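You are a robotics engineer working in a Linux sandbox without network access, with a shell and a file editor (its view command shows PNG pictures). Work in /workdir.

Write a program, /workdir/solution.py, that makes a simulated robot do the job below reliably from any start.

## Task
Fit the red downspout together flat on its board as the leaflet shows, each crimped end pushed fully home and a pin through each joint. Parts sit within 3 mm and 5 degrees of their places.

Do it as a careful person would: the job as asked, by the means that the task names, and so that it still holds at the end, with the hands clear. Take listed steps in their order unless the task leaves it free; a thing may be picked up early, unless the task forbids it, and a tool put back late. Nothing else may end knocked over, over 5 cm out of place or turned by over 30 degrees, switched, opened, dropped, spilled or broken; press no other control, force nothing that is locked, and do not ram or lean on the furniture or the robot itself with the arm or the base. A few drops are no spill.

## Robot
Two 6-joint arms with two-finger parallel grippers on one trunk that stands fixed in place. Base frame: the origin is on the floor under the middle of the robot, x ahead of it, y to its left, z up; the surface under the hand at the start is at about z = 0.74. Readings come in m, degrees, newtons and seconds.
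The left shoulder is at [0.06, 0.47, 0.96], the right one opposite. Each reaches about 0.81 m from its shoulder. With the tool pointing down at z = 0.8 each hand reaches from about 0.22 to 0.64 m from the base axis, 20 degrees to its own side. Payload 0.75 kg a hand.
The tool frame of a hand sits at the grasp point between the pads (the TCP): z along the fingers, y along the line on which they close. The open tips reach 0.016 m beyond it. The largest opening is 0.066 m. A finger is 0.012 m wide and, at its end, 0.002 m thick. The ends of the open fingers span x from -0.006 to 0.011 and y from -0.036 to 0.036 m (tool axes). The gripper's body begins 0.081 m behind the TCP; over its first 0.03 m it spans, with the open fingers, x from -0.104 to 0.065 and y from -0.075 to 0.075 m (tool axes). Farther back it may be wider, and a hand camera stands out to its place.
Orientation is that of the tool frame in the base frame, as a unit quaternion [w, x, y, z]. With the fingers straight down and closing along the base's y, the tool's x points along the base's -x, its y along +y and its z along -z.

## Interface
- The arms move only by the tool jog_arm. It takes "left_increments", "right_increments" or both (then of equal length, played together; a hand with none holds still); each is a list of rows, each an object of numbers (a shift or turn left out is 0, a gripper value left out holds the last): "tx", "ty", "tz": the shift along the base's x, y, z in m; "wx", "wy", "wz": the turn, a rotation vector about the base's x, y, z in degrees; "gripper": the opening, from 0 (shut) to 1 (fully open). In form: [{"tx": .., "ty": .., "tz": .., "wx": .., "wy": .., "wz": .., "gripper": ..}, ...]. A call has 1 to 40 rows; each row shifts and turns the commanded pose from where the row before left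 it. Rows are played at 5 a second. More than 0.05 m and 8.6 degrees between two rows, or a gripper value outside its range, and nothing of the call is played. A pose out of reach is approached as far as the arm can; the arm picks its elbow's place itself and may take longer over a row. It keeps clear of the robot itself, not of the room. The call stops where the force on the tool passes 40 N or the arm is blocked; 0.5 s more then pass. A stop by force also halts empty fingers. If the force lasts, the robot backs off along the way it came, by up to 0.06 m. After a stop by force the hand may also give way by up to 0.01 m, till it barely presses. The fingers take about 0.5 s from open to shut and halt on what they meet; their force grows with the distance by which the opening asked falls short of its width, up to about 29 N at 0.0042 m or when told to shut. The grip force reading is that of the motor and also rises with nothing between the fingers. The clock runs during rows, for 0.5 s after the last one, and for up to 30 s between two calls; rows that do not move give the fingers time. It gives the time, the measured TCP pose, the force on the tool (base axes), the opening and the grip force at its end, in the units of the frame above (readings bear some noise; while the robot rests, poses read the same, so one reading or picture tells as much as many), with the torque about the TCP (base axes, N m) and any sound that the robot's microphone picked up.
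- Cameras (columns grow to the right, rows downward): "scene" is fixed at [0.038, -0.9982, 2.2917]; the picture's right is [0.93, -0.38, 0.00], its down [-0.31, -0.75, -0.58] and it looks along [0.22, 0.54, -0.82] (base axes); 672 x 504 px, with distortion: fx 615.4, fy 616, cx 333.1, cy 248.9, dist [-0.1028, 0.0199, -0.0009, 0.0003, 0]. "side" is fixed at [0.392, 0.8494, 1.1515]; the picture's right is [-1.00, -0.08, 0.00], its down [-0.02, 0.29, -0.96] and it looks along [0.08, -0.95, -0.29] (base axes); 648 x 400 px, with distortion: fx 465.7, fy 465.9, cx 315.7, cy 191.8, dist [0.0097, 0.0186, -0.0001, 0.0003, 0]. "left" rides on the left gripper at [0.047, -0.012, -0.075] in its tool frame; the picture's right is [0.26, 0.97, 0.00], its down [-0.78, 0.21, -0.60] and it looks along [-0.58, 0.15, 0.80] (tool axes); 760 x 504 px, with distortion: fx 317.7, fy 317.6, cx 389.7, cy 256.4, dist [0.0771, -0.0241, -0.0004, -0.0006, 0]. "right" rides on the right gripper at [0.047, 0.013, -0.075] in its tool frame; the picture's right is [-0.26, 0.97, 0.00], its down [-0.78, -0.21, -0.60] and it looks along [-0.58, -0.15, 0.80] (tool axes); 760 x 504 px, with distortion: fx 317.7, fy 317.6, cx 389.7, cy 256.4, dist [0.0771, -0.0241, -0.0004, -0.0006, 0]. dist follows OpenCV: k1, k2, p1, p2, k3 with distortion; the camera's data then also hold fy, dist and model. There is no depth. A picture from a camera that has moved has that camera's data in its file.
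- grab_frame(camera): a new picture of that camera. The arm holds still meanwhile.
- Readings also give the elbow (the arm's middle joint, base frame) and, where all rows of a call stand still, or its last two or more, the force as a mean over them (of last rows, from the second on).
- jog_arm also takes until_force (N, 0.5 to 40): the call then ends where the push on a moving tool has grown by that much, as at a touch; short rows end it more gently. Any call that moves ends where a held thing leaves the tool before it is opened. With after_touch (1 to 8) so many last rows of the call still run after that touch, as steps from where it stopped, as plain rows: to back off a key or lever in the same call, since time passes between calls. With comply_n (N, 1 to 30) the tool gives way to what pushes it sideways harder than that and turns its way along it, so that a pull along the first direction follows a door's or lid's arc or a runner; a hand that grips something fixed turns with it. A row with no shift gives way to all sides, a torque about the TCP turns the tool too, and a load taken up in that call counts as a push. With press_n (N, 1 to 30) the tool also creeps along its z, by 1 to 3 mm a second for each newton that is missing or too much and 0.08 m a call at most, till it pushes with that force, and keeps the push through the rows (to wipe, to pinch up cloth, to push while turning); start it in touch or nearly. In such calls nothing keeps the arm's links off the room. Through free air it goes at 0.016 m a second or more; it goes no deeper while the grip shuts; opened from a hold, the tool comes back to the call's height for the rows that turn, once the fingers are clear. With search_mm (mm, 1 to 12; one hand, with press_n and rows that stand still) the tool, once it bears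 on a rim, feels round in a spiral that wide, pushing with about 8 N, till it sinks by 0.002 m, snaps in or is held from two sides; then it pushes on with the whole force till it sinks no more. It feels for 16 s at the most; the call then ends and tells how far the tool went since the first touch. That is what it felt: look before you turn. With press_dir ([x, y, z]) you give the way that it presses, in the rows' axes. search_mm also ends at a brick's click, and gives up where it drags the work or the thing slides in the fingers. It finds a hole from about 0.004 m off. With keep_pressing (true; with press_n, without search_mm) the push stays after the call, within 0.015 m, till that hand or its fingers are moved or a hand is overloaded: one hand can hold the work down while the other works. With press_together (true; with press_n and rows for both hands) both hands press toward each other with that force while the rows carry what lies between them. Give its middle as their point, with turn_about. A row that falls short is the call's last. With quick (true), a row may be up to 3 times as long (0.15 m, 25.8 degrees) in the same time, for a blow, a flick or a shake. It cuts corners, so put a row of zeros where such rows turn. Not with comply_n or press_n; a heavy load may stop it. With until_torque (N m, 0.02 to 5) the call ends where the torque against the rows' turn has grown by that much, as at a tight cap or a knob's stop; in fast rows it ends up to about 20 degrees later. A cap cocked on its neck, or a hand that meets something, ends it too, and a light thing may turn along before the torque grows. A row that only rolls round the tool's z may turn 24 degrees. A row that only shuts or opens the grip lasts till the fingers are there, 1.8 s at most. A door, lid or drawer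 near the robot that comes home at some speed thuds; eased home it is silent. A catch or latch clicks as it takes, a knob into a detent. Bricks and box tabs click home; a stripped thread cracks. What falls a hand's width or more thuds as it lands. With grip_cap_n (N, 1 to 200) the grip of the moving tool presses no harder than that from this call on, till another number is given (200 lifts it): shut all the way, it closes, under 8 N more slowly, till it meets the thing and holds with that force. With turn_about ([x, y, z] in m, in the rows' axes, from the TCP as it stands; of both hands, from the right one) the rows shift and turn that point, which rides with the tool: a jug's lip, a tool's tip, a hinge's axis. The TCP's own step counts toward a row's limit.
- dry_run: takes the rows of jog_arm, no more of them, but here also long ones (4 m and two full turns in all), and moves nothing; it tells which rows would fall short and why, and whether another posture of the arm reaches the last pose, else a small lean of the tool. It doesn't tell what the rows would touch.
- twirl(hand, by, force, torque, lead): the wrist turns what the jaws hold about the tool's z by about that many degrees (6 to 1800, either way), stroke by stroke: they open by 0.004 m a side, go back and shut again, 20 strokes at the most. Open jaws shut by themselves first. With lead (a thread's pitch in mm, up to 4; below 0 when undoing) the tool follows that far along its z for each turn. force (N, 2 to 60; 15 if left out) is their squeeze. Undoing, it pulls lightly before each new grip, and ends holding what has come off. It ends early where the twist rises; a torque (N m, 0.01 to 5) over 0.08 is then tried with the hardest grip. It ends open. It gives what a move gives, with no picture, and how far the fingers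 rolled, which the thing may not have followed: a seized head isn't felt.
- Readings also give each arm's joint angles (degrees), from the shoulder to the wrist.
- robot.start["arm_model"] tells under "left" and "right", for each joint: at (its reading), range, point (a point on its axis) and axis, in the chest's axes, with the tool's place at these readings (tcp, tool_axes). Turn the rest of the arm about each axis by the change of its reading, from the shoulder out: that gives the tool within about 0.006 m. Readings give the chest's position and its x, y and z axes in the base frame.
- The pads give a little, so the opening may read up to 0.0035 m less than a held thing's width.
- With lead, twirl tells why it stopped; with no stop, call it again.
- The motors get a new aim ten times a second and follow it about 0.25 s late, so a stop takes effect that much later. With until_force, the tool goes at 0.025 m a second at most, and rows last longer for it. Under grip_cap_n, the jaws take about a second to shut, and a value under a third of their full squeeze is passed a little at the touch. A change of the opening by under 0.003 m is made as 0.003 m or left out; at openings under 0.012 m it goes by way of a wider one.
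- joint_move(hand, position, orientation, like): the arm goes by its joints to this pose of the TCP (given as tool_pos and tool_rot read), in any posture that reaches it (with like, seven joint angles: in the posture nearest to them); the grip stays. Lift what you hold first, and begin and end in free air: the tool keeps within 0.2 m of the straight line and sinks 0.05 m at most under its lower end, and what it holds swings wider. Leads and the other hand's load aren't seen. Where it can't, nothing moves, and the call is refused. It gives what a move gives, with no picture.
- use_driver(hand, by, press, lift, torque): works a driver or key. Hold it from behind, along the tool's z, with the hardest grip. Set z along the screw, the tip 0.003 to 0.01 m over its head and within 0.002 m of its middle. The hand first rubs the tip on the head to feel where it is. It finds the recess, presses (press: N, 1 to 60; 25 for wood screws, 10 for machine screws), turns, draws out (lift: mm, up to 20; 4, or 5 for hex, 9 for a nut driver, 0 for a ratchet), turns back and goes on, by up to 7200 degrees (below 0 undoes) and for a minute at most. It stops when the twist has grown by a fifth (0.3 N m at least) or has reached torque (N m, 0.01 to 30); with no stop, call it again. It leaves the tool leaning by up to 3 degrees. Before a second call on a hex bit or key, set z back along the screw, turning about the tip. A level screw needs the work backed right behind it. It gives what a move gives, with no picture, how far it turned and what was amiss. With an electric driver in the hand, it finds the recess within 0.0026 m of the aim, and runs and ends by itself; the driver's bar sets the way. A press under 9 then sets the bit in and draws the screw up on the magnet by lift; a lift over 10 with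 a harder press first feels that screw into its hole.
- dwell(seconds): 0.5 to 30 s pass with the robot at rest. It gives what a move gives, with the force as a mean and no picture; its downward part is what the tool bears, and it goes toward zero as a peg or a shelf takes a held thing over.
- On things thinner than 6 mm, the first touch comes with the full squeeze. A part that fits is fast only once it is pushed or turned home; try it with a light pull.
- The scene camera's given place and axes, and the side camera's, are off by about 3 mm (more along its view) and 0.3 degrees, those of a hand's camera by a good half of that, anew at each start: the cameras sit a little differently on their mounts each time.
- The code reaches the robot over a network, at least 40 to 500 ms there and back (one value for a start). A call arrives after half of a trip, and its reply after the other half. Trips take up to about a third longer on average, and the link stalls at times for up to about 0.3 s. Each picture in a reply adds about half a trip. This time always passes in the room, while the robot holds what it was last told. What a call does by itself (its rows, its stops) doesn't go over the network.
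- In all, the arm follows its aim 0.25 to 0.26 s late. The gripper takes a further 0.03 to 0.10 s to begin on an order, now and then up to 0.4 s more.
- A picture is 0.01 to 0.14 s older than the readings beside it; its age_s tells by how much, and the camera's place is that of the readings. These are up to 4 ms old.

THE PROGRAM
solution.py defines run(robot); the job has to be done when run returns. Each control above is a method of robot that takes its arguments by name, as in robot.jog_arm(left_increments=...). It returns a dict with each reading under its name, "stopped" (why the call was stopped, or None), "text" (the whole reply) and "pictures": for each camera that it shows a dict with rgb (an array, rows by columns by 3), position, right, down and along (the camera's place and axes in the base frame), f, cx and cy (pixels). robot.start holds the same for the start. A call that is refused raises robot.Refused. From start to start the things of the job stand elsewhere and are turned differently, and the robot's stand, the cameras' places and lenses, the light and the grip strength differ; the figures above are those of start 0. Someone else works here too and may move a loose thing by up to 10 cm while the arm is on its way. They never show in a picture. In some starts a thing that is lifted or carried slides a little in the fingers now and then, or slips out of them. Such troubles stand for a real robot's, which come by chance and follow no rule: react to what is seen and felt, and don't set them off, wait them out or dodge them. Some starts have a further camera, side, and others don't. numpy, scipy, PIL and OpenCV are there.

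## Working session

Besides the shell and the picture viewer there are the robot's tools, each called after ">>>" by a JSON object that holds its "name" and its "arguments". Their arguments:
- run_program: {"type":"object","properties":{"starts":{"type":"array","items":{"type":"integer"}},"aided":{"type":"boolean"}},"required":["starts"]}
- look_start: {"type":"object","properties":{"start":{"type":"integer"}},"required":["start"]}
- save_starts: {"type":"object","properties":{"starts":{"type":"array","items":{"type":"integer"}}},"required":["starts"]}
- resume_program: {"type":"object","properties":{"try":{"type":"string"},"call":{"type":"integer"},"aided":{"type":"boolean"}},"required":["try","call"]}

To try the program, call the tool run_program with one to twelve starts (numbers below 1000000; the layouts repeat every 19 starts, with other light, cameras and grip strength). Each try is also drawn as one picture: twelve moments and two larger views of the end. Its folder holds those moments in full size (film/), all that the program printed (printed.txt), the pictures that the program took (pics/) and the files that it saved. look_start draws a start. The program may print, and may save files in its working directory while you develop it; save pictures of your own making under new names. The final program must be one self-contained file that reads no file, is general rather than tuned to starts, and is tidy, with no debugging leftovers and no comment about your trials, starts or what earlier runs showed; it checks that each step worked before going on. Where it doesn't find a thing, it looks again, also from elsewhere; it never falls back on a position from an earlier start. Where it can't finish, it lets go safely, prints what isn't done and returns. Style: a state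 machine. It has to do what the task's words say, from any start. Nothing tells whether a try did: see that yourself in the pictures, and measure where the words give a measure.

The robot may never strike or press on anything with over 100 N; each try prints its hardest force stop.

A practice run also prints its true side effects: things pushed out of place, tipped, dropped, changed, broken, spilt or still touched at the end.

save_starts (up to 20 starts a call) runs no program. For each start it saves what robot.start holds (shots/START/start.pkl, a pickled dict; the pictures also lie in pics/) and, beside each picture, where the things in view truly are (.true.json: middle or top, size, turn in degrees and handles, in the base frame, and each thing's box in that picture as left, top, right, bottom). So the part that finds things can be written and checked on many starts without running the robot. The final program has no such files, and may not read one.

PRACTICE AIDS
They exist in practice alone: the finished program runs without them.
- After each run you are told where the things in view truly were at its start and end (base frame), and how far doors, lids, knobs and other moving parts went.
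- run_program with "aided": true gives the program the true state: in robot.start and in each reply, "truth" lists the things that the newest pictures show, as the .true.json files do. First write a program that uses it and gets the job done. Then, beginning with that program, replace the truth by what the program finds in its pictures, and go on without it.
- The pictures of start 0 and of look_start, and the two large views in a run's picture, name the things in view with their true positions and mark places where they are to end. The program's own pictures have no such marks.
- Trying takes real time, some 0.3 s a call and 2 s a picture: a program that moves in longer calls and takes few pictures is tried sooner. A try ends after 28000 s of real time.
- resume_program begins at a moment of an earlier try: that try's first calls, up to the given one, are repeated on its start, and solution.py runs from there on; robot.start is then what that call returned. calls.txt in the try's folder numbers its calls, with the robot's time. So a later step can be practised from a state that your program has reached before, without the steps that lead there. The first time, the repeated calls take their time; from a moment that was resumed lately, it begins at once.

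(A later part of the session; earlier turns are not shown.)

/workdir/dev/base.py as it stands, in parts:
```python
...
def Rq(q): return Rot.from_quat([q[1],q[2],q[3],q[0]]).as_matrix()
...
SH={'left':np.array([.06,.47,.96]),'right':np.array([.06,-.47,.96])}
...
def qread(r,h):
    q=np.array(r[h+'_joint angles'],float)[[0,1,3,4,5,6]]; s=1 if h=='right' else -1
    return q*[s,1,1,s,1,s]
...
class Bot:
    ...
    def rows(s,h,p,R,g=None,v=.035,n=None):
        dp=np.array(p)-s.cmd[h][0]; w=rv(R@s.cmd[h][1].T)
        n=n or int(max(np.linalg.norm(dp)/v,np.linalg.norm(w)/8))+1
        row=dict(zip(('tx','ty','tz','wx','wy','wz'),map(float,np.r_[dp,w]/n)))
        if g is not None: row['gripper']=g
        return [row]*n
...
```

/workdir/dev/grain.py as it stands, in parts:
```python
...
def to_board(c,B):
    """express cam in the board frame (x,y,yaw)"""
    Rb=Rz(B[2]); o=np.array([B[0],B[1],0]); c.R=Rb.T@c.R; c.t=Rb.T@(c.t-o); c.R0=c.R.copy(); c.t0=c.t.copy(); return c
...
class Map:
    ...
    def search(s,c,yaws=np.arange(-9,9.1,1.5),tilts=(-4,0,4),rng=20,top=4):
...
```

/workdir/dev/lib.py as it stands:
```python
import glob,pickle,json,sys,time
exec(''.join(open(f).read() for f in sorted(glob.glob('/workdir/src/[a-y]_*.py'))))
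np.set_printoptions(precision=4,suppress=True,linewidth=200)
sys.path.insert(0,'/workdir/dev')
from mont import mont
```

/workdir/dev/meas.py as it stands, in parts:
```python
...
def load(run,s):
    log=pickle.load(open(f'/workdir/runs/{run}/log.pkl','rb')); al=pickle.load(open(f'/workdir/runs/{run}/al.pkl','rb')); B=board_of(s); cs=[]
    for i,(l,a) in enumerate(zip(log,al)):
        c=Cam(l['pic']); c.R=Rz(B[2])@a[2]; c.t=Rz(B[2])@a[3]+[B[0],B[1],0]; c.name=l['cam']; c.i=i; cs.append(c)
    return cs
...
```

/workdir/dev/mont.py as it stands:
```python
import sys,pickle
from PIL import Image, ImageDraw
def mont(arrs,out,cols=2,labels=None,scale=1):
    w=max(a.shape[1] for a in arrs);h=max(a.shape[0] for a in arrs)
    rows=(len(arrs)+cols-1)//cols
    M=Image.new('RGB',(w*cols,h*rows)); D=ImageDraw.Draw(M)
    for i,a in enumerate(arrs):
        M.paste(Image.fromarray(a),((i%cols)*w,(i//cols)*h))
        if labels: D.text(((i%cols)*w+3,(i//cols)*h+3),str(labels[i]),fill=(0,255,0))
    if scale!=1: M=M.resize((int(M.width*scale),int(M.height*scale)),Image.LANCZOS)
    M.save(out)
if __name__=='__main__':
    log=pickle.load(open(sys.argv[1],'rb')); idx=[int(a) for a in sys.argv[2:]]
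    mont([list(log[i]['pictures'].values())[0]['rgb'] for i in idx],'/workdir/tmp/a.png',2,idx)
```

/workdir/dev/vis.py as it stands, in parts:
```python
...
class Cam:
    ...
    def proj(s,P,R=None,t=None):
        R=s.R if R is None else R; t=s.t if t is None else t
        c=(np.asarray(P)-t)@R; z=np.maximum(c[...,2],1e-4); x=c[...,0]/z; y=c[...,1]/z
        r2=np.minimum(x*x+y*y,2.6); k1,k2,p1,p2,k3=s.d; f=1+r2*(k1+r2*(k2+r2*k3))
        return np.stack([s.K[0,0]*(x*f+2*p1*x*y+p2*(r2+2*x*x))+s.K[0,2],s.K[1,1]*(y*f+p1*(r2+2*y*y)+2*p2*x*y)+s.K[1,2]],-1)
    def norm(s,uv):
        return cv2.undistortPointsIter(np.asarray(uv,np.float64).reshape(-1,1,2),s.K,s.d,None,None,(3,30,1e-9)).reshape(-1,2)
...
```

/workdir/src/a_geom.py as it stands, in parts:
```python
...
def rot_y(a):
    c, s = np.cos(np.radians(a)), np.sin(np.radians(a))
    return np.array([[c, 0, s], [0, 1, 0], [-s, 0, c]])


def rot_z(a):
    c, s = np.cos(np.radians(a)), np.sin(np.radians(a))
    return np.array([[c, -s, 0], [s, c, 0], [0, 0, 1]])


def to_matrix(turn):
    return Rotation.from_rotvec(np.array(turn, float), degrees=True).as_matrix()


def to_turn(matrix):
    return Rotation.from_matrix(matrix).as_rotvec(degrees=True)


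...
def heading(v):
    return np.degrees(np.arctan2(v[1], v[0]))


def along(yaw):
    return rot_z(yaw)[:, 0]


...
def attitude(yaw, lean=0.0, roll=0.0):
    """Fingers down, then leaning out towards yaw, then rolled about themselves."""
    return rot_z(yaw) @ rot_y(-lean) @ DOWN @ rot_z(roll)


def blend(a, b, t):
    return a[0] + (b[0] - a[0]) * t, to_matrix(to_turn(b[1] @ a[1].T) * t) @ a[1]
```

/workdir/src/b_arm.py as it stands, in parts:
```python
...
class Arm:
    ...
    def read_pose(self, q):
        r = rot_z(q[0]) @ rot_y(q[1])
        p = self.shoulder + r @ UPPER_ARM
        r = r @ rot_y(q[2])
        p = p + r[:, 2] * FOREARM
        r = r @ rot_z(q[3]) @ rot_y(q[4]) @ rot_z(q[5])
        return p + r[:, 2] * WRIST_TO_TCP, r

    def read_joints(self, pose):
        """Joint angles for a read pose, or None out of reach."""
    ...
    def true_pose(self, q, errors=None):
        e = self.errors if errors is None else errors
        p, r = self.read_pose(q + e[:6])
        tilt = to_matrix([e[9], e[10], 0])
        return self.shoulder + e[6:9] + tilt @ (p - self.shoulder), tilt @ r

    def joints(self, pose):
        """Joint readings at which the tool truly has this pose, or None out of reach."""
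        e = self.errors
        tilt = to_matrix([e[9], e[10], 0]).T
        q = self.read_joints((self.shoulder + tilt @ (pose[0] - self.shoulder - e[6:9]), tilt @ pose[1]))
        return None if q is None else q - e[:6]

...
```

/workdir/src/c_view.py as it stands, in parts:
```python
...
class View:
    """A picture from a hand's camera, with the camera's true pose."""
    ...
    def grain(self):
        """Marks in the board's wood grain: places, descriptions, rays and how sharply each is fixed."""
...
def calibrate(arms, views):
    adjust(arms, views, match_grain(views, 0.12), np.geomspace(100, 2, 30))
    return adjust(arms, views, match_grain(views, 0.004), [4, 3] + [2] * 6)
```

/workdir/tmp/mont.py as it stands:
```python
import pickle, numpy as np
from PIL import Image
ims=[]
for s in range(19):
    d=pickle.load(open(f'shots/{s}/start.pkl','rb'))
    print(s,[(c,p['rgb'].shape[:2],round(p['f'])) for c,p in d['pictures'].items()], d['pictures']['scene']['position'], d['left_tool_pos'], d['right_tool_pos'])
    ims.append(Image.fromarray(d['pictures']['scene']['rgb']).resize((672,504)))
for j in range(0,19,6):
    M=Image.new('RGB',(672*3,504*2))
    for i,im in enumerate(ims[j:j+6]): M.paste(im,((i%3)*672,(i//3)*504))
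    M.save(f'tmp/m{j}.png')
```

```bash
cd /workdir; cat > tmp/t.py <<'E'
import sys; sys.path.insert(0,'/workdir/dev')
from lib import *
import base
def torq(q):
    R=rot_z(q[0])@rot_y(q[1]); e=R@[.0595,0,.3]; R2=R@rot_y(q[2]); w=e+R2@[0,0,.3]; R4=R2@rot_z(q[3]); R5=R4@rot_y(q[4]); R6=R5@rot_z(q[5])
    ms=[(.8,e*.6,1),(.6,e+(w-e)*.55,2),(.9,w+R6@[0,0,.09],5)]
    ax=[np.array([0,0,1.]),R[:,1],R[:,1],R2[:,2],R4[:,1],R5[:,2]]; pt=[0*e,0*e,e,w,w,w]
    return np.array([sum(ax[j]@np.cross(p-pt[j],[0,0,-9.81*m]) for m,p,k in ms if k>=j) for j in range(6)])
for run in('004_start14','004_start9'):
  mv=pickle.load(open(f'runs/{run}/moves.pkl','rb'))
  for h in SIDES:
    a=Arm(h); M=[m for m in mv if m['h']==h]; D=[]
    for m0,m in zip(M,M[1:]):
        qc=a.read_joints(m['cmd']); path=np.array([a.read_joints(blend(m0['cmd'],m['cmd'],t)) for t in np.linspace(0,1,40)])
        s=np.zeros(6); hb=np.array([.3,.55,.5,.15,.15,.15]); 
        for d in np.diff(path,axis=0): s=np.clip(s+d/hb,-1,1)
        p,R=m['cmd']; J=np.array([(a.read_joints((p+d[:3]*1e-3,R@to_matrix(d[3:])))-qc)*100 for d in np.eye(6)*.01]).T
        D.append((base.qread(m['r'],h)-qc,s,torq(qc),J,(path[-1]-path[-2])*39/len(base.Bot.rows(type('B',(),{'cmd':{h:m0['cmd']}})(),h,*m['cmd']))))
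    print(run,h)
    for mode in (0,1,2):
        A=np.vstack([np.c_[J,np.diag(S),np.diag(T)[:,[1,2,4]],np.diag(S*abs(T))[:,[1,2]],np.eye(6)*(mode>0),np.diag(V)*(mode>1)] for E,S,T,J,V in D]); y=np.hstack([d[0] for d in D])
        x=np.linalg.solve(A.T@A+np.eye(A.shape[1])*1e-3,A.T@y); r=(A@x-y).reshape(-1,6)
        print('  rms',r.std(0).round(2),'off',x[:6].round(1),'h',x[6:12].round(2),'g',x[12:15].round(2),'hl',x[15:17].round(3),'b',x[17:23].round(2),x[23:].round(3))
    print(np.abs(r).max(1).round(1))
E
python tmp/t.py
```

```text
004_start14 left
  rms [0.16 0.29 0.41 0.16 0.28 0.25] off [ 0.5 -1.8  6.5  0.9 -0.7 -0.1] h [-0.21 -0.06 -0.43 -0.11  0.05 -0.34] g [0.17 0.11 0.56] hl [-0.084  0.015] b [0. 0. 0. 0. 0. 0.] [0. 0. 0. 0. 0. 0.]
  rms [0.16 0.28 0.4  0.16 0.27 0.25] off [ 0.1 -2.   5.4  0.9 -0.7 -0. ] h [-0.21  0.07 -0.23 -0.12  0.02 -0.36] g [ 0.12 -0.04  0.42] hl [-0.097 -0.038] b [ 0.09  0.24  0.38  0.04  0.25 -0.01] [0. 0. 0. 0. 0. 0.]
  rms [0.15 0.27 0.4  0.16 0.26 0.24] off [ 0.3 -2.   4.8  0.9 -0.7 -0. ] h [-0.14  0.14 -0.2  -0.09  0.09 -0.28] g [ 0.14 -0.16  0.4 ] hl [-0.101 -0.023] b [ 0.09  0.15  0.7   0.05  0.39 -0.02] [-0.025 -0.013 -0.017 -0.022 -0.024 -0.013]
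[0.2 0.7 0.5 1.  0.5 0.2 0.3 0.2 0.2 0.5 0.4 0.2 0.2 0.3 0.4 0.3 0.3 0.3 0.1 0.5 0.2 0.4 0.6 0.4 0.3 0.7 1.  0.4 0.8 0.2 0.1 0.4 0.4 0.3 0.7 0.2 0.5 0.4 0.4]
004_start14 right
  rms [0.2  0.21 0.32 0.22 0.25 0.32] off [ 0.  -1.4  9.2 -1.2 -0.7  0.2] h [-0.24 -0.24 -1.47 -0.13 -0.01 -0.31] g [0.18 0.13 0.51] hl [-0.072  0.289] b [0. 0. 0. 0. 0. 0.] [0. 0. 0. 0. 0. 0.]
  rms [0.2  0.21 0.33 0.21 0.24 0.32] off [ 0.  -1.4  8.1 -1.3 -0.7  0.1] h [-0.24 -0.23 -1.68 -0.14 -0.04 -0.32] g [0.16 0.22 0.38] hl [-0.068  0.355] b [ 0.03  0.06 -0.43 -0.01  0.23  0.11] [0. 0. 0. 0. 0. 0.]
  rms [0.2  0.21 0.32 0.2  0.24 0.32] off [ 0.1 -1.4  8.6 -1.3 -0.7  0.1] h [-0.27 -0.23 -1.71 -0.19 -0.04 -0.32] g [0.15 0.3  0.37] hl [-0.066  0.37 ] b [ 0.03  0.12 -0.67 -0.02  0.14  0.11] [ 0.013 -0.003 -0.007  0.027 -0.002  0.003]
[0.3 0.4 0.4 0.5 0.4 0.4 0.3 0.4 0.8 0.3 0.3 0.4 0.6 0.2 0.6 0.3 0.2 0.3 0.4 0.3 0.3 0.3 0.4 1.  0.5 0.4 0.4 0.4 0.6 0.5 0.2 0.3 0.4 0.5 0.5 0.5 0.3 0.3 0.3]
004_start9 left
  rms [0.19 0.32 0.43 0.16 0.34 0.28] off [-2.4  1.5  7.3  0.9 -0.8  0.1] h [-0.25 -0.01 -2.15 -0.12 -0.08 -0.4 ] g [0.14 0.19 0.91] hl [-0.097  0.46 ] b [0. 0. 0. 0. 0. 0.] [0. 0. 0. 0. 0. 0.]
  rms [0.19 0.31 0.42 0.15 0.34 0.27] off [-2.   1.7  8.9  0.9 -0.8  0. ] h [-0.25  0.07 -2.11 -0.11 -0.07 -0.38] g [ 0.11 -0.21  0.94] hl [-0.106  0.443] b [-0.09  0.25  1.65 -0.01 -0.32  0.05] [0. 0. 0. 0. 0. 0.]
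  rms [0.19 0.29 0.4  0.14 0.33 0.25] off [-2.   2.   7.9  0.9 -0.8  0. ] h [-0.19  0.28 -1.52 -0.03  0.   -0.16] g [ 0.13 -0.27  0.78] hl [-0.122  0.309] b [-0.1   0.16  1.62 -0.03 -0.07  0.05] [-0.024 -0.04  -0.027 -0.051 -0.031 -0.033]
[0.3 0.2 0.5 0.5 0.3 0.5 0.5 0.9 0.5 0.8 0.3 0.2 0.4 0.6 0.3 0.3 0.6 0.4 0.5 0.5 0.2 0.5 0.5 0.5 0.4 0.4 0.2 0.2 0.2 0.9 0.3 0.8 0.4 0.8 0.4 0.6 0.7 0.6 0.2]
004_start9 right
  rms [0.26 0.37 0.68 0.25 0.47 0.38] off [ 0.7  4.3 10.  -1.1 -0.8 -0. ] h [-0.22  0.11  0.56 -0.17 -0.2  -0.43] g [0.15 0.24 0.05] hl [-0.125 -0.33 ] b [0. 0. 0. 0. 0. 0.] [0. 0. 0. 0. 0. 0.]
  rms [0.25 0.37 0.67 0.26 0.46 0.38] off [ 0.6  4.4 11.  -1.1 -0.9 -0.1] h [-0.22  0.08  0.43 -0.16 -0.18 -0.42] g [0.18 0.49 0.11] hl [-0.13  -0.293] b [-0.09 -0.08 -0.78  0.06 -0.24 -0.05] [0. 0. 0. 0. 0. 0.]
  rms [0.25 0.36 0.65 0.28 0.45 0.37] off [ 0.1  4.6 12.3 -1.1 -0.8 -0.1] h [-0.26  0.01  0.39 -0.23 -0.1  -0.72] g [ 0.15  0.63 -0.05] hl [-0.129 -0.289] b [-0.13  0.21 -1.14  0.05 -0.45 -0.08] [ 0.012  0.02   0.005  0.044 -0.017  0.045]
[0.4 0.2 0.5 1.7 0.5 0.5 1.  0.2 1.1 1.5 0.8 0.5 0.3 0.7 0.4 0.4 0.4 0.2 0.5 0.4 0.4 0.4 0.3 0.7 0.9 1.8 0.4 0.4 1.4 0.9 1.2 0.5 0.7 0.8 0.4 0.6 0.9 0.4 0.7]
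```

```bash
cd /workdir; cat > tmp/t.py <<'E'
import sys; sys.path.insert(0,'/workdir/dev')
from vis import *
out=[]
for s in range(39):
    st=pickle.load(open(f'shots/{s}/start.pkl','rb'))
    for cn in('side','scene'):
        if cn not in st['pictures']: continue
        c=Cam(st['pictures'][cn])
        for h in SH:
            p=np.array(st[h+'_tool_pos']); R=Rq(st[h+'_tool_rot']); m=p-R[:,2]*.08; d=np.linalg.norm(m-c.t); uv=c.proj(m); r=.17*c.K[0,0]/d
            if uv[0]-r<0 or uv[0]+r>c.w or uv[1]-r*.7<0 or uv[1]+r>c.h: continue
            k=400/(2*r); M=np.array([[k,0,200-k*uv[0]],[0,k,200-k*uv[1]]]); im=cv2.warpAffine(c.rgb,M,(400,400),flags=cv2.INTER_CUBIC); im=(255*(im/255.)**.55).astype(np.uint8)
            for ax,col in zip(R.T,((255,0,0),(0,255,0),(0,0,255))):
                a,b=(c.proj(np.array([p,p+ax*.05]))@M[:,:2].T+M[:,2]).astype(int); cv2.line(im,tuple(map(int,a)),tuple(map(int,b)),col,1)
            out.append((d/c.K[0,0]/ (1-.8*abs((m-c.t)[2]/d)),im,f'{s}{cn}{h}'))
out.sort(key=lambda a:a[0]); mont([o[1] for o in out[:12]],'tmp/a.png',4,[o[2] for o in out[:12]])
E
python tmp/t.py
```

```text
(no output)
```

View /workdir/tmp/a.png

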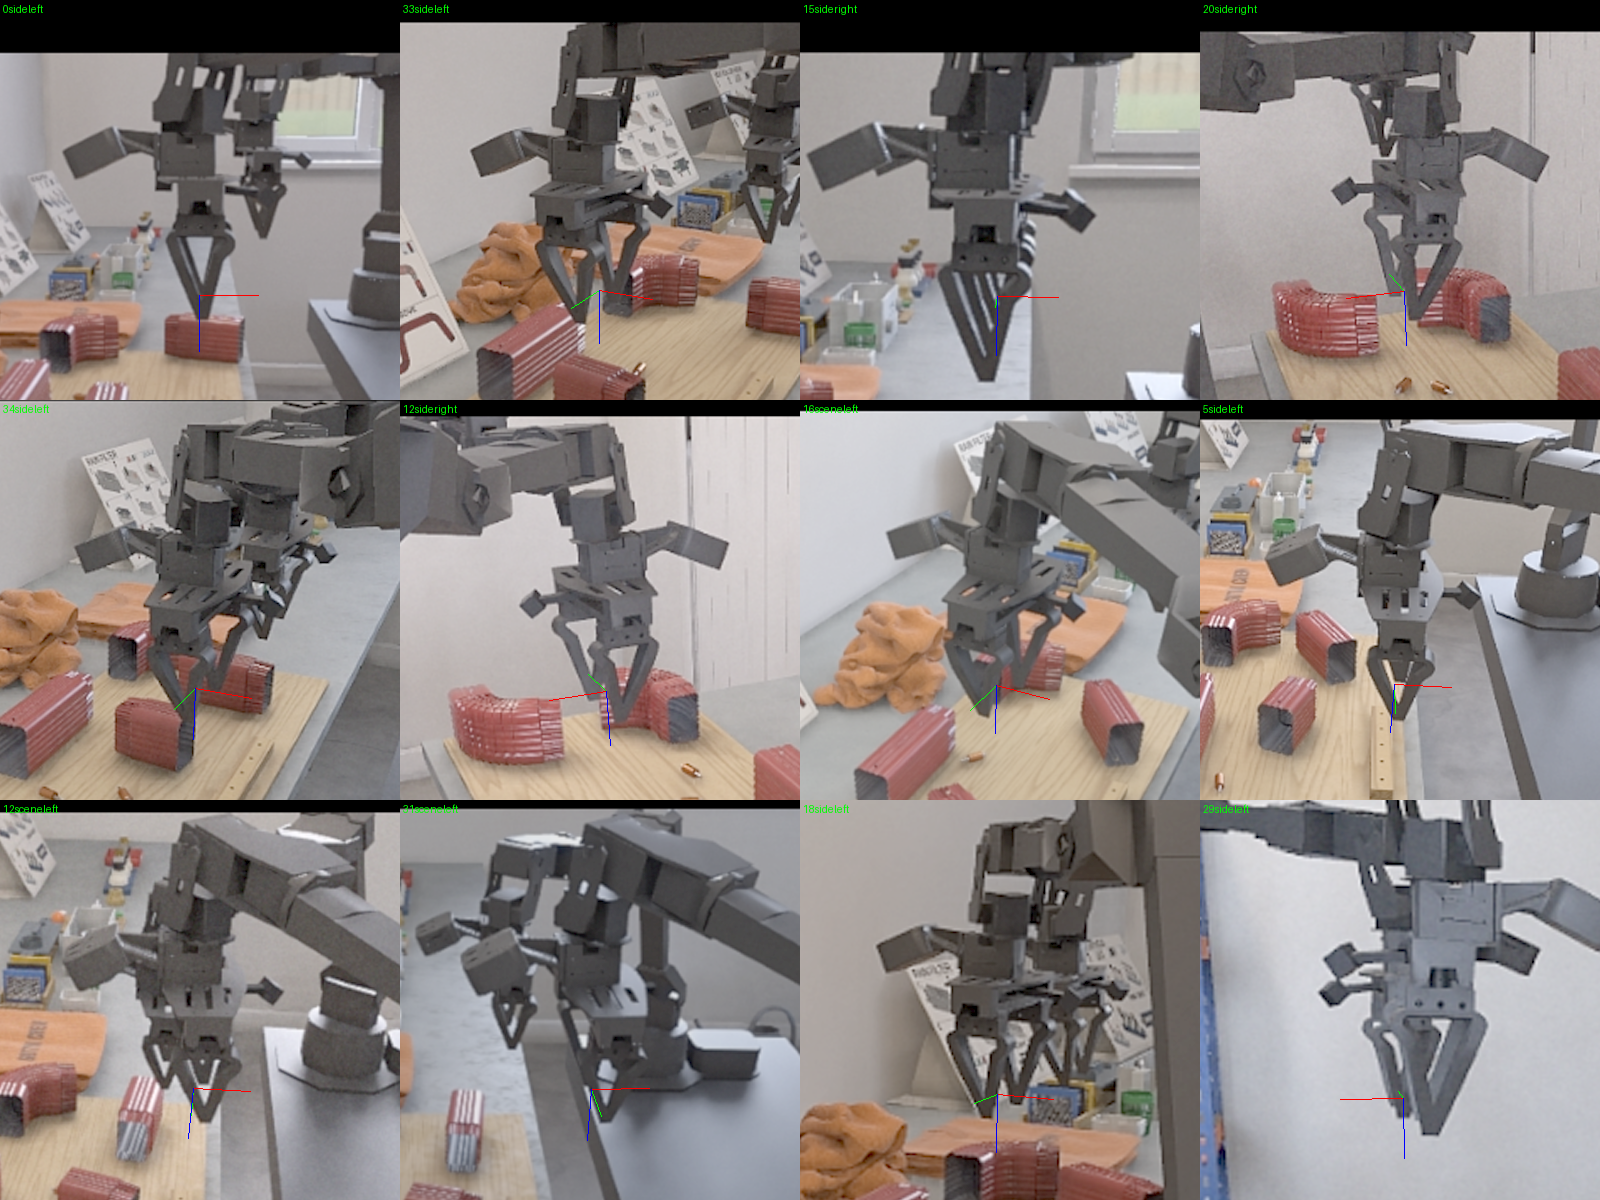

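```bash
cd /workdir; cat > src/d_hand.py <<'E'
# ---------------------------------------------------------------- moving the hands

FULL_OPENING = 0.066
ROW_KEYS = ('tx', 'ty', 'tz', 'wx', 'wy', 'wz')
JOINT_LOW = np.array([-150, -90, 26, -135, 10, -168])
JOINT_HIGH = np.array([150, 67, 168, 135, 122, 168])


class Trouble(Exception):
    """A step did not work out."""


class Hand(Arm):
    """An arm with its servo: the soft joints are led through their friction and the rest is learnt as a bias."""

    def __init__(self, side, robot):
        super().__init__(side)
        self.robot = robot
        self.note(robot.start)
        self.command = self.read_pose(self.q)
        self.goal = self.q
        self.bias = np.zeros(6)

    def note(self, reply):
        q = np.array(reply[self.side + '_joint angles'], float)[[0, 1, 3, 4, 5, 6]]
        q[[0, 3, 5]] *= -self.sign
        finer = self.read_joints((np.array(reply[self.side + '_tool_pos']), self.read_pose(q)[1]))
        self.q = q if finer is None or np.abs(finer - q).max() > 0.5 else finer
        self.width = reply[self.side + '_width']
        self.force = np.array(reply.get(self.side + '_mean force', reply[self.side + '_force']))

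    @property
    def pose(self):
        return self.true_pose(self.q)

    def reaches(self, pose, margin=0.0):
        q = self.joints(pose)
        return q is not None and (q > JOINT_LOW + margin).all() and (q < JOINT_HIGH - margin).all()

    def aim(self, q, moving):
        """The command under which the arm comes to q, its joints turning the way of moving."""
        load = 1.0 + 14.0 * np.hypot(*(self.read_pose(np.r_[q[:4], 0, 0])[0] - self.shoulder)[:2]) * 0.72
        friction = np.array([0.23, 0.09 * load, 0.5, 0.13, 0.1, 0.33])
        p, r = self.read_pose(q + friction * np.tanh(moving / 0.05) - [0, 0.15 * load, 0.5, 0, 0, 0])
        return p + self.bias[:3], r @ to_matrix(self.bias[3:])

    def rows(self, path, grip, relax=True):
        """Rows along a path of joint angles; at its end the joints are left in the middle of their play."""
        steps = np.diff([self.goal] + path, axis=0)
        aims = [self.aim(q, step) for q, step in zip(path, steps)]
        aims += [aims[-1]] * 2 + [self.aim(path[-1], np.zeros(6)) if relax else aims[-1]]
        rows = []
        for aim in aims:
            shift, turn = aim[0] - self.command[0], to_turn(aim[1] @ self.command[1].T)
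            count = 1 + int(max(np.linalg.norm(shift) / 0.049, np.linalg.norm(turn) / 8.5))
            row = dict(zip(ROW_KEYS, map(float, np.r_[shift, turn] / count)))
            rows += [row if grip is None else dict(row, gripper=float(grip))] * count
            self.command = aim
        self.goal = path[-1]
        return rows

    def line(self, poses, speed):
        """Joint angles along straight lines through true poses, one set a row."""
        path, last = [], self.true_pose(self.goal)
        for pose in poses:
            far = max(np.linalg.norm(pose[0] - last[0]), np.linalg.norm(to_turn(pose[1] @ last[1].T)) * 0.003)
            count = 1 + int(far / speed * 5)
            path += [self.joints(blend(last, pose, (k + 1) / count)) for k in range(count)]
            last = pose
        if any(q is None for q in path):
            raise Trouble(f'the {self.side} hand cannot follow a straight line there')
        return path

    def swing(self, q):
        """Joint angles along the direct way through joint space."""
        start = self.goal
        ends = self.read_pose(start), self.read_pose(q)
        far = max(np.linalg.norm(ends[1][0] - ends[0][0]) / 0.04, np.abs(q - start).max() / 7)
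        count = 2 + int(far * 1.15)
        ease = np.linspace(0, 1, count + 1)[1:]
        return [start + (q - start) * t for t in ease - np.sin(2 * np.pi * ease) / 25]

    def learn(self, gain):
        """Takes what the tool still misses its goal by, in free air, into the bias."""
        goal, now = self.read_pose(self.goal), self.read_pose(self.q)
        self.bias += gain * np.r_[goal[0] - now[0], to_turn(now[1].T @ goal[1])]

    def miss(self):
        goal, now = self.read_pose(self.goal), self.read_pose(self.q)
        return np.linalg.norm(goal[0] - now[0]), np.linalg.norm(to_turn(now[1].T @ goal[1]))


class Rig:
    """Both hands."""

    def __init__(self, robot):
        self.robot = robot
        self.hands = [Hand(side, robot) for side in SIDES]
        self.left, self.right = self.hands

    def play(self, rows, **options):
        """Plays each hand's rows. Returns why the robot stopped, or None."""
        count = max(len(r) for r in rows.values())
        for first in range(0, count, 40):
            part = {h.side + '_increments': (r + [{}] * count)[first:min(first + 40, count)] for h, r in rows.items()}
            reply = self.robot.jog_arm(**part, **options)
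            self.reply = reply
            for hand in self.hands:
                hand.note(reply)
            if reply['stopped']:
                for hand in rows:
                    hand.goal, hand.command = hand.q, hand.aim(hand.q, np.zeros(6))
                return reply['stopped']
        return None

    def follow(self, hand, path, grip=None, gain=0.0, **options):
        stopped = self.play({hand: hand.rows(path, grip)}, **options)
        if stopped:
            raise Trouble(f'the {hand.side} hand was stopped: {stopped}')
        hand.learn(gain)

    def swing(self, hand, pose, grip=None):
        self.follow(hand, hand.swing(hand.joints(pose)), grip, 0.6)

    def line(self, hand, poses, speed=0.08, grip=None, gain=0.0):
        self.follow(hand, hand.line(poses, speed), grip, gain)

    def settle(self, hand, within=0.001, tries=3):
        """Corrects the hand in free air until it stands at its goal."""
        for _ in range(tries):
            far, turned = hand.miss()
            if far < within and turned < 0.8:
                return
            hand.learn(0.8)
            goal, hand.goal = hand.goal, hand.q
            self.follow(hand, [goal])

    def grip(self, hand, opening, **options):
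        self.play({hand: [{'gripper': float(np.clip(opening / FULL_OPENING, 0, 1))}, {}]}, **options)

    def look(self, hand):
        return View(hand, self.robot.grab_frame(camera=hand.side)['pictures'][hand.side])


# Poses for the first look round, given for the left hand: x, y, z, yaw, lean, roll.
SURVEY = [(0.34, 0.42, 1.06, 0, 0, 0), (0.50, 0.44, 1.04, 0, 0, 0), (0.55, 0.28, 0.95, -60, 22, 35),
          (0.48, 0.16, 1.04, -20, 5, 20), (0.34, 0.14, 1.06, -20, 0, 20), (0.32, 0.16, 0.93, -45, 35, 0),
          (0.44, 0.04, 0.94, -48, 12, -70), (0.46, 0.10, 0.93, 10, 18, 100), (0.50, 0.22, 0.94, -30, -18, 0)]
PARK = (0.28, 0.52, 1.05, 0, 0, 0)


def own_pose(hand, x, y, z, yaw, lean, roll):
    """A pose given for the left hand, mirrored for the right one."""
    return np.array([x, y * hand.sign, z]), attitude(yaw * hand.sign, lean, roll * hand.sign)


E
cat > dev/devkit.py <<'E'
import pickle,os,sys,time
np.set_printoptions(precision=4,suppress=True,linewidth=200)
class Spy:
    """counts calls, keeps replies"""
    def __init__(s,robot): s._r=robot; s.start=robot.start; s.Refused=robot.Refused; s.n=0; s.truth=robot.start.get('truth'); s.log=[]
    def __getattr__(s,k):
        f=getattr(s._r,k)
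        def g(**kw):
            r=f(**kw); s.n+=1
            if r.get('truth'): s.truth=r['truth']
            s.log.append((s.n,k,kw,{a:b for a,b in r.items() if a!='pictures'})); s.last=r
            return r
        return g
def anchor(views,board):
    """my world <- true world, by the dev map"""
    sys.path.insert(0,'/workdir/dev'); import grain,__main__; __main__.Map=grain.Map
    m=pickle.load(open('/workdir/dev/map.pkl','rb')); B=(board['centre'][0],board['centre'][1],board['yaw']+90); out=[]
    for v in views:
        c=grain.Cam(dict(rgb=v.rgb,f=v.lens[0,0],fy=v.lens[1,1],cx=v.lens[0,2],cy=v.lens[1,2],dist=v.dist,position=v.place,right=v.axes[:,0],down=v.axes[:,1],along=v.axes[:,2]))
        grain.to_board(c,B); ncc,_=m.search(c,yaws=(-1.5,0,1.5),tilts=(0,),rng=10)
        if ncc<.7: continue
        R=rot_z(B[2])@c.R; t=rot_z(B[2])@c.t+[B[0],B[1],0]; D=v.axes@R.T; o=np.r_[B[:2],.752]
        out.append(np.r_[heading(D[:,0]),(v.place+D@(o-t))[:2]])
    a=np.median(out,0); return a[0],np.r_[a[1:],0]-rot_z(a[0])@[B[0],B[1],0]
def save_rig(rig,name,**kw):
    pickle.dump(([{k:v for k,v in h.__dict__.items() if k!='robot'} for h in rig.hands],kw),open(name,'wb')); print('saved',name,'at call',rig.robot.n)
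def load_rig(robot,name):
    rig=Rig(robot); hs,kw=pickle.load(open(name,'rb'))
    for h,d in zip(rig.hands,hs): h.__dict__.update(d)
    return rig,kw
def say(rig,h,tag=''):
    g=h.true_pose(h.goal); p=h.pose; r=rig.reply
    extra=[l for l in r['text'].split('\n') if not l.startswith(('time_s','left_','right_','chest','left joints allow','right joints allow'))]
    print(rig.robot.n,tag,h.side[0],p[0],'err',((p[0]-g[0])*1e3).round(1),to_turn(p[1]@g[1].T).round(1),'F',h.force.round(1),'w',h.width,r[h.side+'_gripper_force'],r['stopped'] or '',extra or '')
def things(robot,G):
    out=[]
    for t in robot.truth: out.append(dict(t,p=rot_z(G[0])@t['centre']+G[1],a=t['yaw']+G[0]))
    return out
def scene(rig,names=('pipe','elbow'),cam='scene'):
    rig.robot.grab_frame(camera=cam); print('   truth',rig.robot.n,[(t['name'].replace('red ','')[:5],*t['centre'],t['yaw'],t['tilt']) for t in rig.robot.truth if any(n in t['name'] for n in names)])
E
cat > dev/x1.py <<'E'
def run(robot):
    robot=Spy(robot); rig=Rig(robot); views=[]; board=[t for t in robot.truth if 'board' in t['name']][0]
    for h in rig.hands: rig.swing(h,own_pose(h,*PARK)); say(rig,h)
    for h in rig.hands:
        for s in SURVEY:
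            rig.swing(h,own_pose(h,*s)); say(rig,h); views.append(rig.look(h))
        rig.swing(h,own_pose(h,*PARK))
    t0=time.time(); ag=calibrate(rig.hands,views); print(time.time()-t0,ag.sum(1),ag[:9,9:].sum())
    for a in rig.hands: print(a.errors[:6].round(2),(a.errors[6:9]*1e3).round(1),a.errors[9:11].round(2),(a.errors[11:14]*1e3).round(1),a.errors[14:].round(2))
    G=anchor(views,board); print(G)
    scene(rig)
    save_rig(rig,'rig.pkl',G=G,truth=robot.truth,poses=[(v.place,v.axes) for v in views])
    h=rig.left
    for p in ([.45,.2,.9],[.45,.2,.86],[.5,.15,.86],[.4,.3,.88]):
        rig.line(h,[(np.array(p),attitude(-30,15))]); say(rig,h,'line')
        for i in range(3): rig.settle(h,.0002,1); say(rig,h,'  settle')
    pickle.dump(robot.log,open('log.pkl','wb'))
E
cat > dev/mk.sh <<'E'
#!/bin/bash
cd /workdir; cat src/[a-y]_*.py dev/devkit.py "$@" > solution.py; python -m py_compile solution.py
E
chmod +x dev/mk.sh; dev/mk.sh dev/x1.py; cat > tmp/t.py <<'E'
import sys; sys.path.insert(0,'/workdir/dev')
from lib import *
a=Arm('left')
for s in SURVEY+[PARK]: print(a.joints(own_pose(a,*s)).round())
E
python tmp/t.py
```

```text
[-10. -14. 105.   0.  89. -10.]
[-4. 16. 72.  0. 92. -4.]
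[-15.  25.  80. -17.  61.  86.]
[-37.  32.  47.   1.  96.   3.]
[-50.  15.  71.   0.  95. -10.]
[-52.  -3. 127.  11.  21. -16.]
[-49.  38.  56.   0.  74. -71.]
[-48.  34.  67.  16.  70.  37.]
[-30.  50.  35.   0. 113.   0.]
[ 13. -25. 117.   0.  89.  13.]
```

>>> {"name": "run_program", "arguments": {"starts": [4,0], "aided": true}}

```text
start 4: the program ran to its end; ended at 139 s after 56 calls; force stops 0; side effects: none; picture: runs/008_start4/film.png
truly, at the start (base frame, m): red elbow middle [0.319, 0.348, 0.792], turned -147.0 degrees; short red pipe middle [0.522, 0.139, 0.792], turned -46.0 degrees; red elbow middle [0.534, 0.343, 0.792], turned -15.0 degrees; long red pipe middle [0.585, -0.039, 0.792], turned -90.0 degrees; red elbow middle [0.549, -0.36, 0.792], turned -90.0 degrees; medium red pipe middle [0.375, -0.263, 0.792], turned -69.0 degrees; sheet pin middle [0.441, -0.159, 0.758], turned 129.0 degrees; sheet pin middle [0.422, 0.006, 0.758], turned -167.0 degrees; sheet pin middle [0.523, -0.095, 0.758], turned -52.0 degrees; sheet pin middle [0.44, 0.06, 0.758], turned -65.0 degrees; sheet pin middle [0.349, -0.152, 0.758], turned -39.0 degrees; downspout kit board middle [0.45, 0.0, 0.755], turned -90.0 degrees
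truly, at the end (base frame, m): red elbow middle [0.319, 0.348, 0.792], turned -147.0 degrees; short red pipe middle [0.522, 0.139, 0.792], turned -46.0 degrees; red elbow middle [0.534, 0.343, 0.792], turned -15.0 degrees; long red pipe middle [0.585, -0.039, 0.792], turned -90.0 degrees; red elbow middle [0.549, -0.36, 0.792], turned -90.0 degrees; medium red pipe middle [0.375, -0.263, 0.792], turned -69.0 degrees; sheet pin middle [0.441, -0.159, 0.758], turned 129.0 degrees; sheet pin middle [0.422, 0.006, 0.758], turned -167.0 degrees; sheet pin middle [0.523, -0.095, 0.758], turned -52.0 degrees; sheet pin middle [0.44, 0.06, 0.758], turned -65.0 degrees; sheet pin middle [0.349, -0.152, 0.758], turned -39.0 degrees; downspout kit board middle [0.45, 0.0, 0.755], turned -90.0 degrees
  0.9424] err [ 2.7 -0.7  2.4] [-0.1 -0.2 -0.4] F [-8.6 -5.8 -1.8] w 0.0661 0.0  
17.032207250595093 [ 467.   99.  312.  755.  957.  812. 1157.  875.  568.  787.  394.  894. 1750. 1756. 1852. 1389. 1328. 1292.] 2664.0
[-0.6  -0.26 -0.39  1.41 -0.99  1.81] [-0.4  0.1 -0.4] [0.02 0.46] [-1.2 -1.7  0.4] [0.05 0.02 0.03]
[-0.82  0.64 -0.06  2.05 -0.4   0.1 ] [ 0.4 -0.1  1.3] [ 0.07 -0.43] [-0.6  0.6 -1.5] [-0.02 -0.16 -0.01]
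(np.float64(-0.16486659488346767), array([0.0035, 0.0007, 0.    ]))
   truth 41 [('elbow', 0.319, 0.348, 0.792, -147.0, 0), ('short', 0.522, 0.139, 0.792, -46.0, 0), ('elbow', 0.534, 0.343, 0.792, -15.0, 180), ('long ', 0.585, -0.039, 0.792, -90.0, 0), ('elbow', 0.549, -0.36, 0.792, -90.0, 180), ('mediu', 0.375, -0.263, 0.792, -69.0, 0)]
saved rig.pkl at call 41
42 line l [0.4521 0.2012 0.8988] err [ 2.1  1.2 -1.2] [0.3 0.3 0.1] F [ 1.3 -0.8 -0.6] w 0.0661 0.0  
43   settle l [0.451  0.2017 0.8983] err [ 1.   1.7 -1.7] [-0.1 -0.1  0.1] F [ 4.2 -2.9 -0.7] w 0.0661 0.0  
44   settle l [0.4507 0.1998 0.9004] err [ 0.7 -0.2  0.4] [ 0.1 -0.   0.3] F [ 2.  -1.  -0.4] w 0.0661 0.1  
45   settle l [0.4495 0.1995 0.9001] err [-0.5 -0.5  0.1] [-0.   0.2 -0. ] F [ 3.3 -1.9 -1.4] w 0.0661 0.0  
46 line l [0.4483 0.2011 0.8585] err [-1.7  1.1 -1.5] [ 0.3  0.3 -0.1] F [ 1.8 -0.8 -0.8] w 0.0661 0.1  
47   settle l [0.4501 0.1988 0.8599] err [ 0.1 -1.2 -0.1] [-0.3 -0.1  0.2] F [ 2.  -1.8 -2. ] w 0.0661 0.1  
48   settle l [0.45   0.2    0.8601] err [0.  0.  0.1] [ 0.1 -0.  -0.2] F [ 0.7 -0.2 -1. ] w 0.0661 0.2  
48   settle l [0.45   0.2    0.8601] err [0.  0.  0.1] [ 0.1 -0.  -0.2] F [ 0.7 -0.2 -1. ] w 0.0661 0.2  
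49 line l [0.4988 0.1515 0.8605] err [-1.2  1.5  0.5] [0.2 0.3 0.1] F [-1.5  2.1 -1. ] w 0.0661 0.1  
50   settle l [0.5011 0.1498 0.8607] err [ 1.1 -0.2  0.7] [ 0.1 -0.3 -0.5] F [-2.   1.4 -0.6] w 0.0661 0.0  
51   settle l [0.5    0.1504 0.8599] err [-0.   0.4 -0.1] [0.2 0.2 0.1] F [-1.9  2.2 -0.8] w 0.0661 0.1  
52   settle l [0.5007 0.1497 0.8595] err [ 0.7 -0.3 -0.5] [-0.2 -0.1  0.1] F [-0.8  1.3 -0.8] w 0.0661 0.1  
53 line l [0.3999 0.2968 0.8816] err [-0.1 -3.2  1.6] [-0.5 -0.4 -0.2] F [ 2.  -1.1 -0.1] w 0.0661 0.0  
54   settle l [0.3984 0.2995 0.8804] err [-1.6 -0.5  0.4] [-0.2  0.2  0.2] F [ 0.3 -0.7 -0.4] w 0.0661 0.1  
55   settle l [0.4004 0.3    0.8796] err [ 0.4  0.  -0.4] [ 0.1  0.1 -0. ] F [ 0.7 -0.1  0.3] w 0.0661 0.0  
56   settle l [0.4    0.3004 0.8796] err [ 0.   0.4 -0.4] [0.1 0.  0. ] F [ 0.7 -0.2 -2.8] w 0.0661 0.0

start 0: the program ran to its end; ended at 144 s after 57 calls; force stops 0; side effects: none; picture: runs/008_start0/film.png
truly, at the start (base frame, m): red elbow middle [0.363, 0.259, 0.792], turned -176.0 degrees; short red pipe middle [0.508, -0.043, 0.792], turned -88.0 degrees; red elbow middle [0.584, 0.293, 0.792], turned -15.0 degrees; long red pipe middle [0.635, -0.089, 0.792], turned -90.0 degrees; red elbow middle [0.599, -0.41, 0.792], turned -90.0 degrees; medium red pipe middle [0.382, -0.459, 0.792], turned -14.0 degrees; sheet pin middle [0.55, 0.173, 0.758], turned 60.0 degrees; sheet pin middle [0.582, -0.093, 0.758], turned -135.0 degrees; sheet pin middle [0.566, -0.21, 0.758], turned 57.0 degrees; sheet pin middle [0.583, -0.004, 0.758], turned -89.0 degrees; sheet pin middle [0.47, 0.039, 0.758], turned 66.0 degrees; downspout kit board middle [0.5, -0.05, 0.755], turned -90.0 degrees
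truly, at the end (base frame, m): red elbow middle [0.363, 0.259, 0.792], turned -176.0 degrees; short red pipe middle [0.508, -0.043, 0.792], turned -88.0 degrees; red elbow middle [0.584, 0.293, 0.792], turned -15.0 degrees; long red pipe middle [0.635, -0.089, 0.792], turned -90.0 degrees; red elbow middle [0.599, -0.41, 0.792], turned -90.0 degrees; medium red pipe middle [0.382, -0.459, 0.792], turned -14.0 degrees; sheet pin middle [0.55, 0.173, 0.758], turned 60.0 degrees; sheet pin middle [0.582, -0.093, 0.758], turned -135.0 degrees; sheet pin middle [0.566, -0.21, 0.758], turned 57.0 degrees; sheet pin middle [0.583, -0.004, 0.758], turned -89.0 degrees; sheet pin middle [0.47, 0.039, 0.758], turned 66.0 degrees; downspout kit board middle [0.5, -0.05, 0.755], turned -90.0 degrees
7 -0.2226  0.9475] err [ 2.7 -2.6  7.5] [ 0.1 -0.2 -0.1] F [-12.2  -6.8  -2.3] w 0.066 0.0  
18.956610679626465 [ 897.  471. 1200. 2184. 2559. 2012. 2109. 2153. 1726.  813.  765.  803. 1886. 1705. 1779. 1511. 1511. 1444.] 4253.0
[-0.29  0.23  0.22  0.8  -0.49  0.09] [-0.2 -0.7 -0.2] [ 0.07 -0.39] [-0.1  2.2 -0.2] [-0.01 -0.01 -0.02]
[ 0.45 -0.09 -0.16 -1.56  0.22 -0.39] [ 0.2  0.7 -0.2] [0.03 0.22] [ 2.3  1.2 -1.5] [ 0.15 -0.13 -0.01]
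(np.float64(-0.036629748185994904), array([0.0002, 0.0003, 0.    ]))
   truth 41 [('elbow', 0.363, 0.259, 0.792, -176.0, 0), ('short', 0.508, -0.043, 0.792, -88.0, 0), ('elbow', 0.584, 0.293, 0.792, -15.0, 180), ('long ', 0.635, -0.089, 0.792, -90.0, 0), ('elbow', 0.599, -0.41, 0.792, -90.0, 180), ('mediu', 0.382, -0.459, 0.792, -14.0, 0)]
saved rig.pkl at call 41
42 line l [0.4494 0.2037 0.8989] err [-0.6  3.7 -1.1] [0.2 0.5 0.4] F [-2.   1.4 -1.2] w 0.066 0.0  
43   settle l [0.451  0.2014 0.9008] err [1.  1.4 0.8] [-0.1  0.1  0.3] F [-0.1  0.5 -1. ] w 0.066 0.1  
44   settle l [0.448  0.1998 0.899 ] err [-2.  -0.2 -1. ] [ 0.2  0.2 -0.2] F [-0.8  0.1 -1.9] w 0.066 0.0  
45   settle l [0.4492 0.1991 0.9004] err [-0.8 -0.9  0.4] [ 0.   0.1 -0.1] F [-2.3  0.6 -1.7] w 0.066 0.1  
46 line l [0.4513 0.1977 0.8611] err [ 1.3 -2.3  1.1] [-0.  -0.1 -0.4] F [-1.   0.6 -0.8] w 0.066 0.1  
47   settle l [0.4521 0.2008 0.8601] err [2.1 0.8 0.1] [ 0.  -0.4  0.1] F [ 4.  -2.4 -1.2] w 0.066 0.1  
48   settle l [0.4487 0.1991 0.8593] err [-1.3 -0.9 -0.7] [-0.   0.1 -0.2] F [ 2.9 -1.8 -1.2] w 0.066 0.1  
49   settle l [0.4496 0.199  0.8596] err [-0.4 -1.  -0.4] [-0.2 -0.1  0.3] F [ 4.9 -3.4 -0.4] w 0.066 0.0  
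50 line l [0.5002 0.1511 0.8627] err [0.2 1.1 2.7] [-0.1  0.3  0.3] F [ 0.5 -0.2 -1.1] w 0.066 0.0  
51   settle l [0.4996 0.1508 0.859 ] err [-0.4  0.8 -1. ] [ 0.1  0.2 -0. ] F [-1.1  1.9 -1.2] w 0.066 0.0  
52   settle l [0.5001 0.1487 0.8596] err [ 0.1 -1.3 -0.4] [-0.1 -0.4  0.1] F [ 1.2 -0.3  0. ] w 0.066 0.1  
53   settle l [0.4985 0.1488 0.8609] err [-1.5 -1.2  0.9] [0.1 0.2 0.1] F [-4.2  1.5 -0.8] w 0.066 0.1  
54 line l [0.3987 0.2987 0.8809] err [-1.3 -1.3  0.9] [ 0.   0.3 -0.3] F [-2.8  0.4 -0.4] w 0.066 0.0  
55   settle l [0.4001 0.3001 0.8796] err [ 0.1  0.1 -0.4] [-0.1 -0.1  0.2] F [ 0.7  0.  -0.6] w 0.066 0.0  
56   settle l [0.4004 0.3002 0.8799] err [ 0.4  0.2 -0.1] [ 0.1 -0.2 -0.3] F [-1.5 -0.1 -1.1] w 0.066 0.1  
57   settle l [0.3996 0.3006 0.8799] err [-0.4  0.6 -0.1] [0.1 0.2 0.3] F [-1.6  0.4 -1.3] w 0.066 0.0
```

```bash
cd /workdir; cat > dev/x2.py <<'E'
def centre_line(kind,s):
    """point and heading at arc length s"""
    if kind==0 or s<.04: return np.array([s,0,0]),0
    a=min(np.degrees((s-.04)/.055),75); e=max(0,s-.04-np.radians(75)*.055)
    return np.array([.04+.055*np.sin(np.radians(a)),kind*.055*(1-np.cos(np.radians(a))),0])+e*along(kind*a),kind*a
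def part(t):
    if 'elbow' in t['name']:
        k=-1 if t['tilt']>90 else 1; m=t['p']-rot_z(t['a'])@[.0645,k*.036,0]
    else: k=0; m=t['p']-along(t['a'])*t['size'][0]/2
    return k,m,t['a']
EL=.04+np.radians(75)*.055+.025
def run(robot):
    robot=Spy(robot); rig,kw=load_rig(robot,'/workdir/runs/008_start0/rig.pkl'); robot.truth=kw['truth']; G=kw['G']; T=things(robot,G)
    L=part([t for t in T if 'long' in t['name']][0]); A=part([t for t in T if 'elbow' in t['name'] and t['tilt']>90 and t['p'][1]>0][0])
    h=rig.left; gp,ga=centre_line(-1,.04+.036)
    def tool(m,a,dz=0): return m+rot_z(a)@gp+[0,0,dz+.002],attitude(a+ga,35)
    rig.swing(h,tool(*A[1:],.1)); say(rig,h); rig.line(h,[tool(*A[1:],.065)],gain=.7); rig.settle(h); say(rig,h); rig.look(h)
    rig.line(h,[tool(*A[1:])]); say(rig,h,'down'); rig.look(h); rig.grip(h,0); say(rig,h,'grip'); rig.look(h); scene(rig,('elbow',))
    rig.line(h,[tool(*A[1:],.02)]); say(rig,h,'lift'); rig.settle(h); say(rig,h); scene(rig,('elbow',))
    sp,sa=centre_line(-1,EL); a=L[2]-sa; m=L[1]-rot_z(a)@sp; u=along(L[2])
    rig.line(h,[tool(m-u*.04,a,.02),tool(m-u*.04,a,.002)]); rig.settle(h); say(rig,h,'pre'); rig.look(h); scene(rig,('elbow','long')); save_rig(rig,'rig.pkl',**kw)
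    for d in (.02,.01,.005,0,-.005,-.01,-.02):
        rig.line(h,[tool(m-u*d,a,.002)],.03); say(rig,h,d); scene(rig,('elbow','long'))
    rig.look(h); rig.robot.grab_frame(camera='side')
E
dev/mk.sh dev/x2.py
```

```text
(no output)
```

>>> {"name": "resume_program", "arguments": {"try": "008_start0", "call": 41, "aided": true}}

```text
start 0: the program crashed; ended at 144 s after 23 calls; force stops 1, the hardest at 40 N; side effects: spout knee is still touched; picture: runs/009_start0/film.png
truly, at the start (base frame, m): red elbow middle [0.363, 0.259, 0.792], turned -176.0 degrees; short red pipe middle [0.508, -0.043, 0.792], turned -88.0 degrees; red elbow middle [0.584, 0.293, 0.792], turned -15.0 degrees; long red pipe middle [0.635, -0.089, 0.792], turned -90.0 degrees; red elbow middle [0.599, -0.41, 0.792], turned -90.0 degrees; medium red pipe middle [0.382, -0.459, 0.792], turned -14.0 degrees; sheet pin middle [0.55, 0.173, 0.758], turned 60.0 degrees; sheet pin middle [0.582, -0.093, 0.758], turned -135.0 degrees; sheet pin middle [0.566, -0.21, 0.758], turned 57.0 degrees; sheet pin middle [0.583, -0.004, 0.758], turned -89.0 degrees; sheet pin middle [0.47, 0.039, 0.758], turned 66.0 degrees; downspout kit board middle [0.5, -0.05, 0.755], turned -90.0 degrees
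truly, at the end (base frame, m): red elbow middle [0.364, 0.259, 0.792], turned -176.0 degrees; short red pipe middle [0.508, -0.043, 0.792], turned -88.0 degrees; red elbow middle [0.618, 0.096, 0.793], turned -12.0 degrees; long red pipe middle [0.635, -0.089, 0.792], turned -90.0 degrees; red elbow middle [0.599, -0.41, 0.792], turned -90.0 degrees; medium red pipe middle [0.382, -0.459, 0.792], turned -14.0 degrees; sheet pin middle [0.52, 0.11, 0.759], turned -116.0 degrees; sheet pin middle [0.577, -0.098, 0.759], turned -135.0 degrees; sheet pin middle [0.562, -0.217, 0.759], turned 57.0 degrees; sheet pin middle [0.583, -0.011, 0.759], turned -89.0 degrees; sheet pin middle [0.473, 0.046, 0.759], turned 66.0 degrees; downspout kit board middle [0.5, -0.05, 0.755], turned -90.0 degrees; downspout leaflet middle [0.931, 0.094, 0.873], turned -86.0 degrees
1  l [0.5955 0.3157 0.8931] err [-3.9  1.3 -0.9] [ 0.4  0.6 -0.2] F [-7.1  1.   0.2] w 0.066 0.1  
5  l [0.5996 0.3141 0.8591] err [ 0.1 -0.3  0.1] [-0.2  0.1 -0.1] F [-6.4  0.6 -0.1] w 0.066 0.1  
7 down l [0.6023 0.3046 0.8105] err [ 2.9 -9.8 16.5] [-1.3 -0.8 -0.2] F [-5.7 -0.1 10.3] w 0.066 0.3  
9 grip l [0.6028 0.3041 0.8107] err [  3.4 -10.3  16.7] [-1.6 -0.9  0.1] F [-4.1 -0.9 13.2] w 0.0611 28.9  
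   truth 11 [('elbow', 0.364, 0.259, 0.792, -176.0, 0), ('elbow', 0.587, 0.293, 0.792, -13.0, 180), ('elbow', 0.599, -0.41, 0.792, -90.0, 180)]
12 lift l [0.5999 0.3108 0.8138] err [ 0.5 -3.6 -0.2] [-0.1  0.1 -0.2] F [3.7 0.4 0.6] w 0.0598 25.5  
15  l [0.6003 0.3156 0.8141] err [0.9 1.2 0.1] [ 0.2 -0.   0.3] F [ 2.5 -1.4  0.4] w 0.0598 25.7  
   truth 16 [('elbow', 0.364, 0.259, 0.792, -176.0, 0), ('elbow', 0.585, 0.304, 0.795, -11.0, 178), ('elbow', 0.599, -0.41, 0.792, -90.0, 180)]
20 pre l [0.6315 0.109  0.8112] err [ 7.6  0.5 15.2] [-1.  -1.2  0.7] F [-3.4  6.7 28.9] w 0.0605 27.4  
   truth 22 [('elbow', 0.364, 0.259, 0.792, -176.0, 0), ('elbow', 0.616, 0.098, 0.792, -12.0, 179), ('long ', 0.635, -0.089, 0.792, -90.0, 0), ('elbow', 0.599, -0.41, 0.792, -90.0, 180)]
saved rig.pkl at call 22
Traceback (most recent call last):
  File "solution.py", line 484, in run
    rig.line(h,[tool(m-u*d,a,.002)],.03); say(rig,h,d); scene(rig,('elbow','long'))
    ~~~~~~~~^^^^^^^^^^^^^^^^^^^^^^^^^^^^
  File "solution.py", line 391, in line
    self.follow(hand, hand.line(poses, speed), grip, gain)
    ~~~~~~~~~~~^^^^^^^^^^^^^^^^^^^^^^^^^^^^^^^^^^^^^^^^^^^
  File "solution.py", line 384, in follow
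    raise Trouble(f'the {hand.side} hand was stopped: {stopped}')
<run_path>.Trouble: the left hand was stopped: stopped in row 3 (left hand): the force on the tool passed its limit at 40 N (the readings are from after the stop); the commanded pose is now the measured one
```

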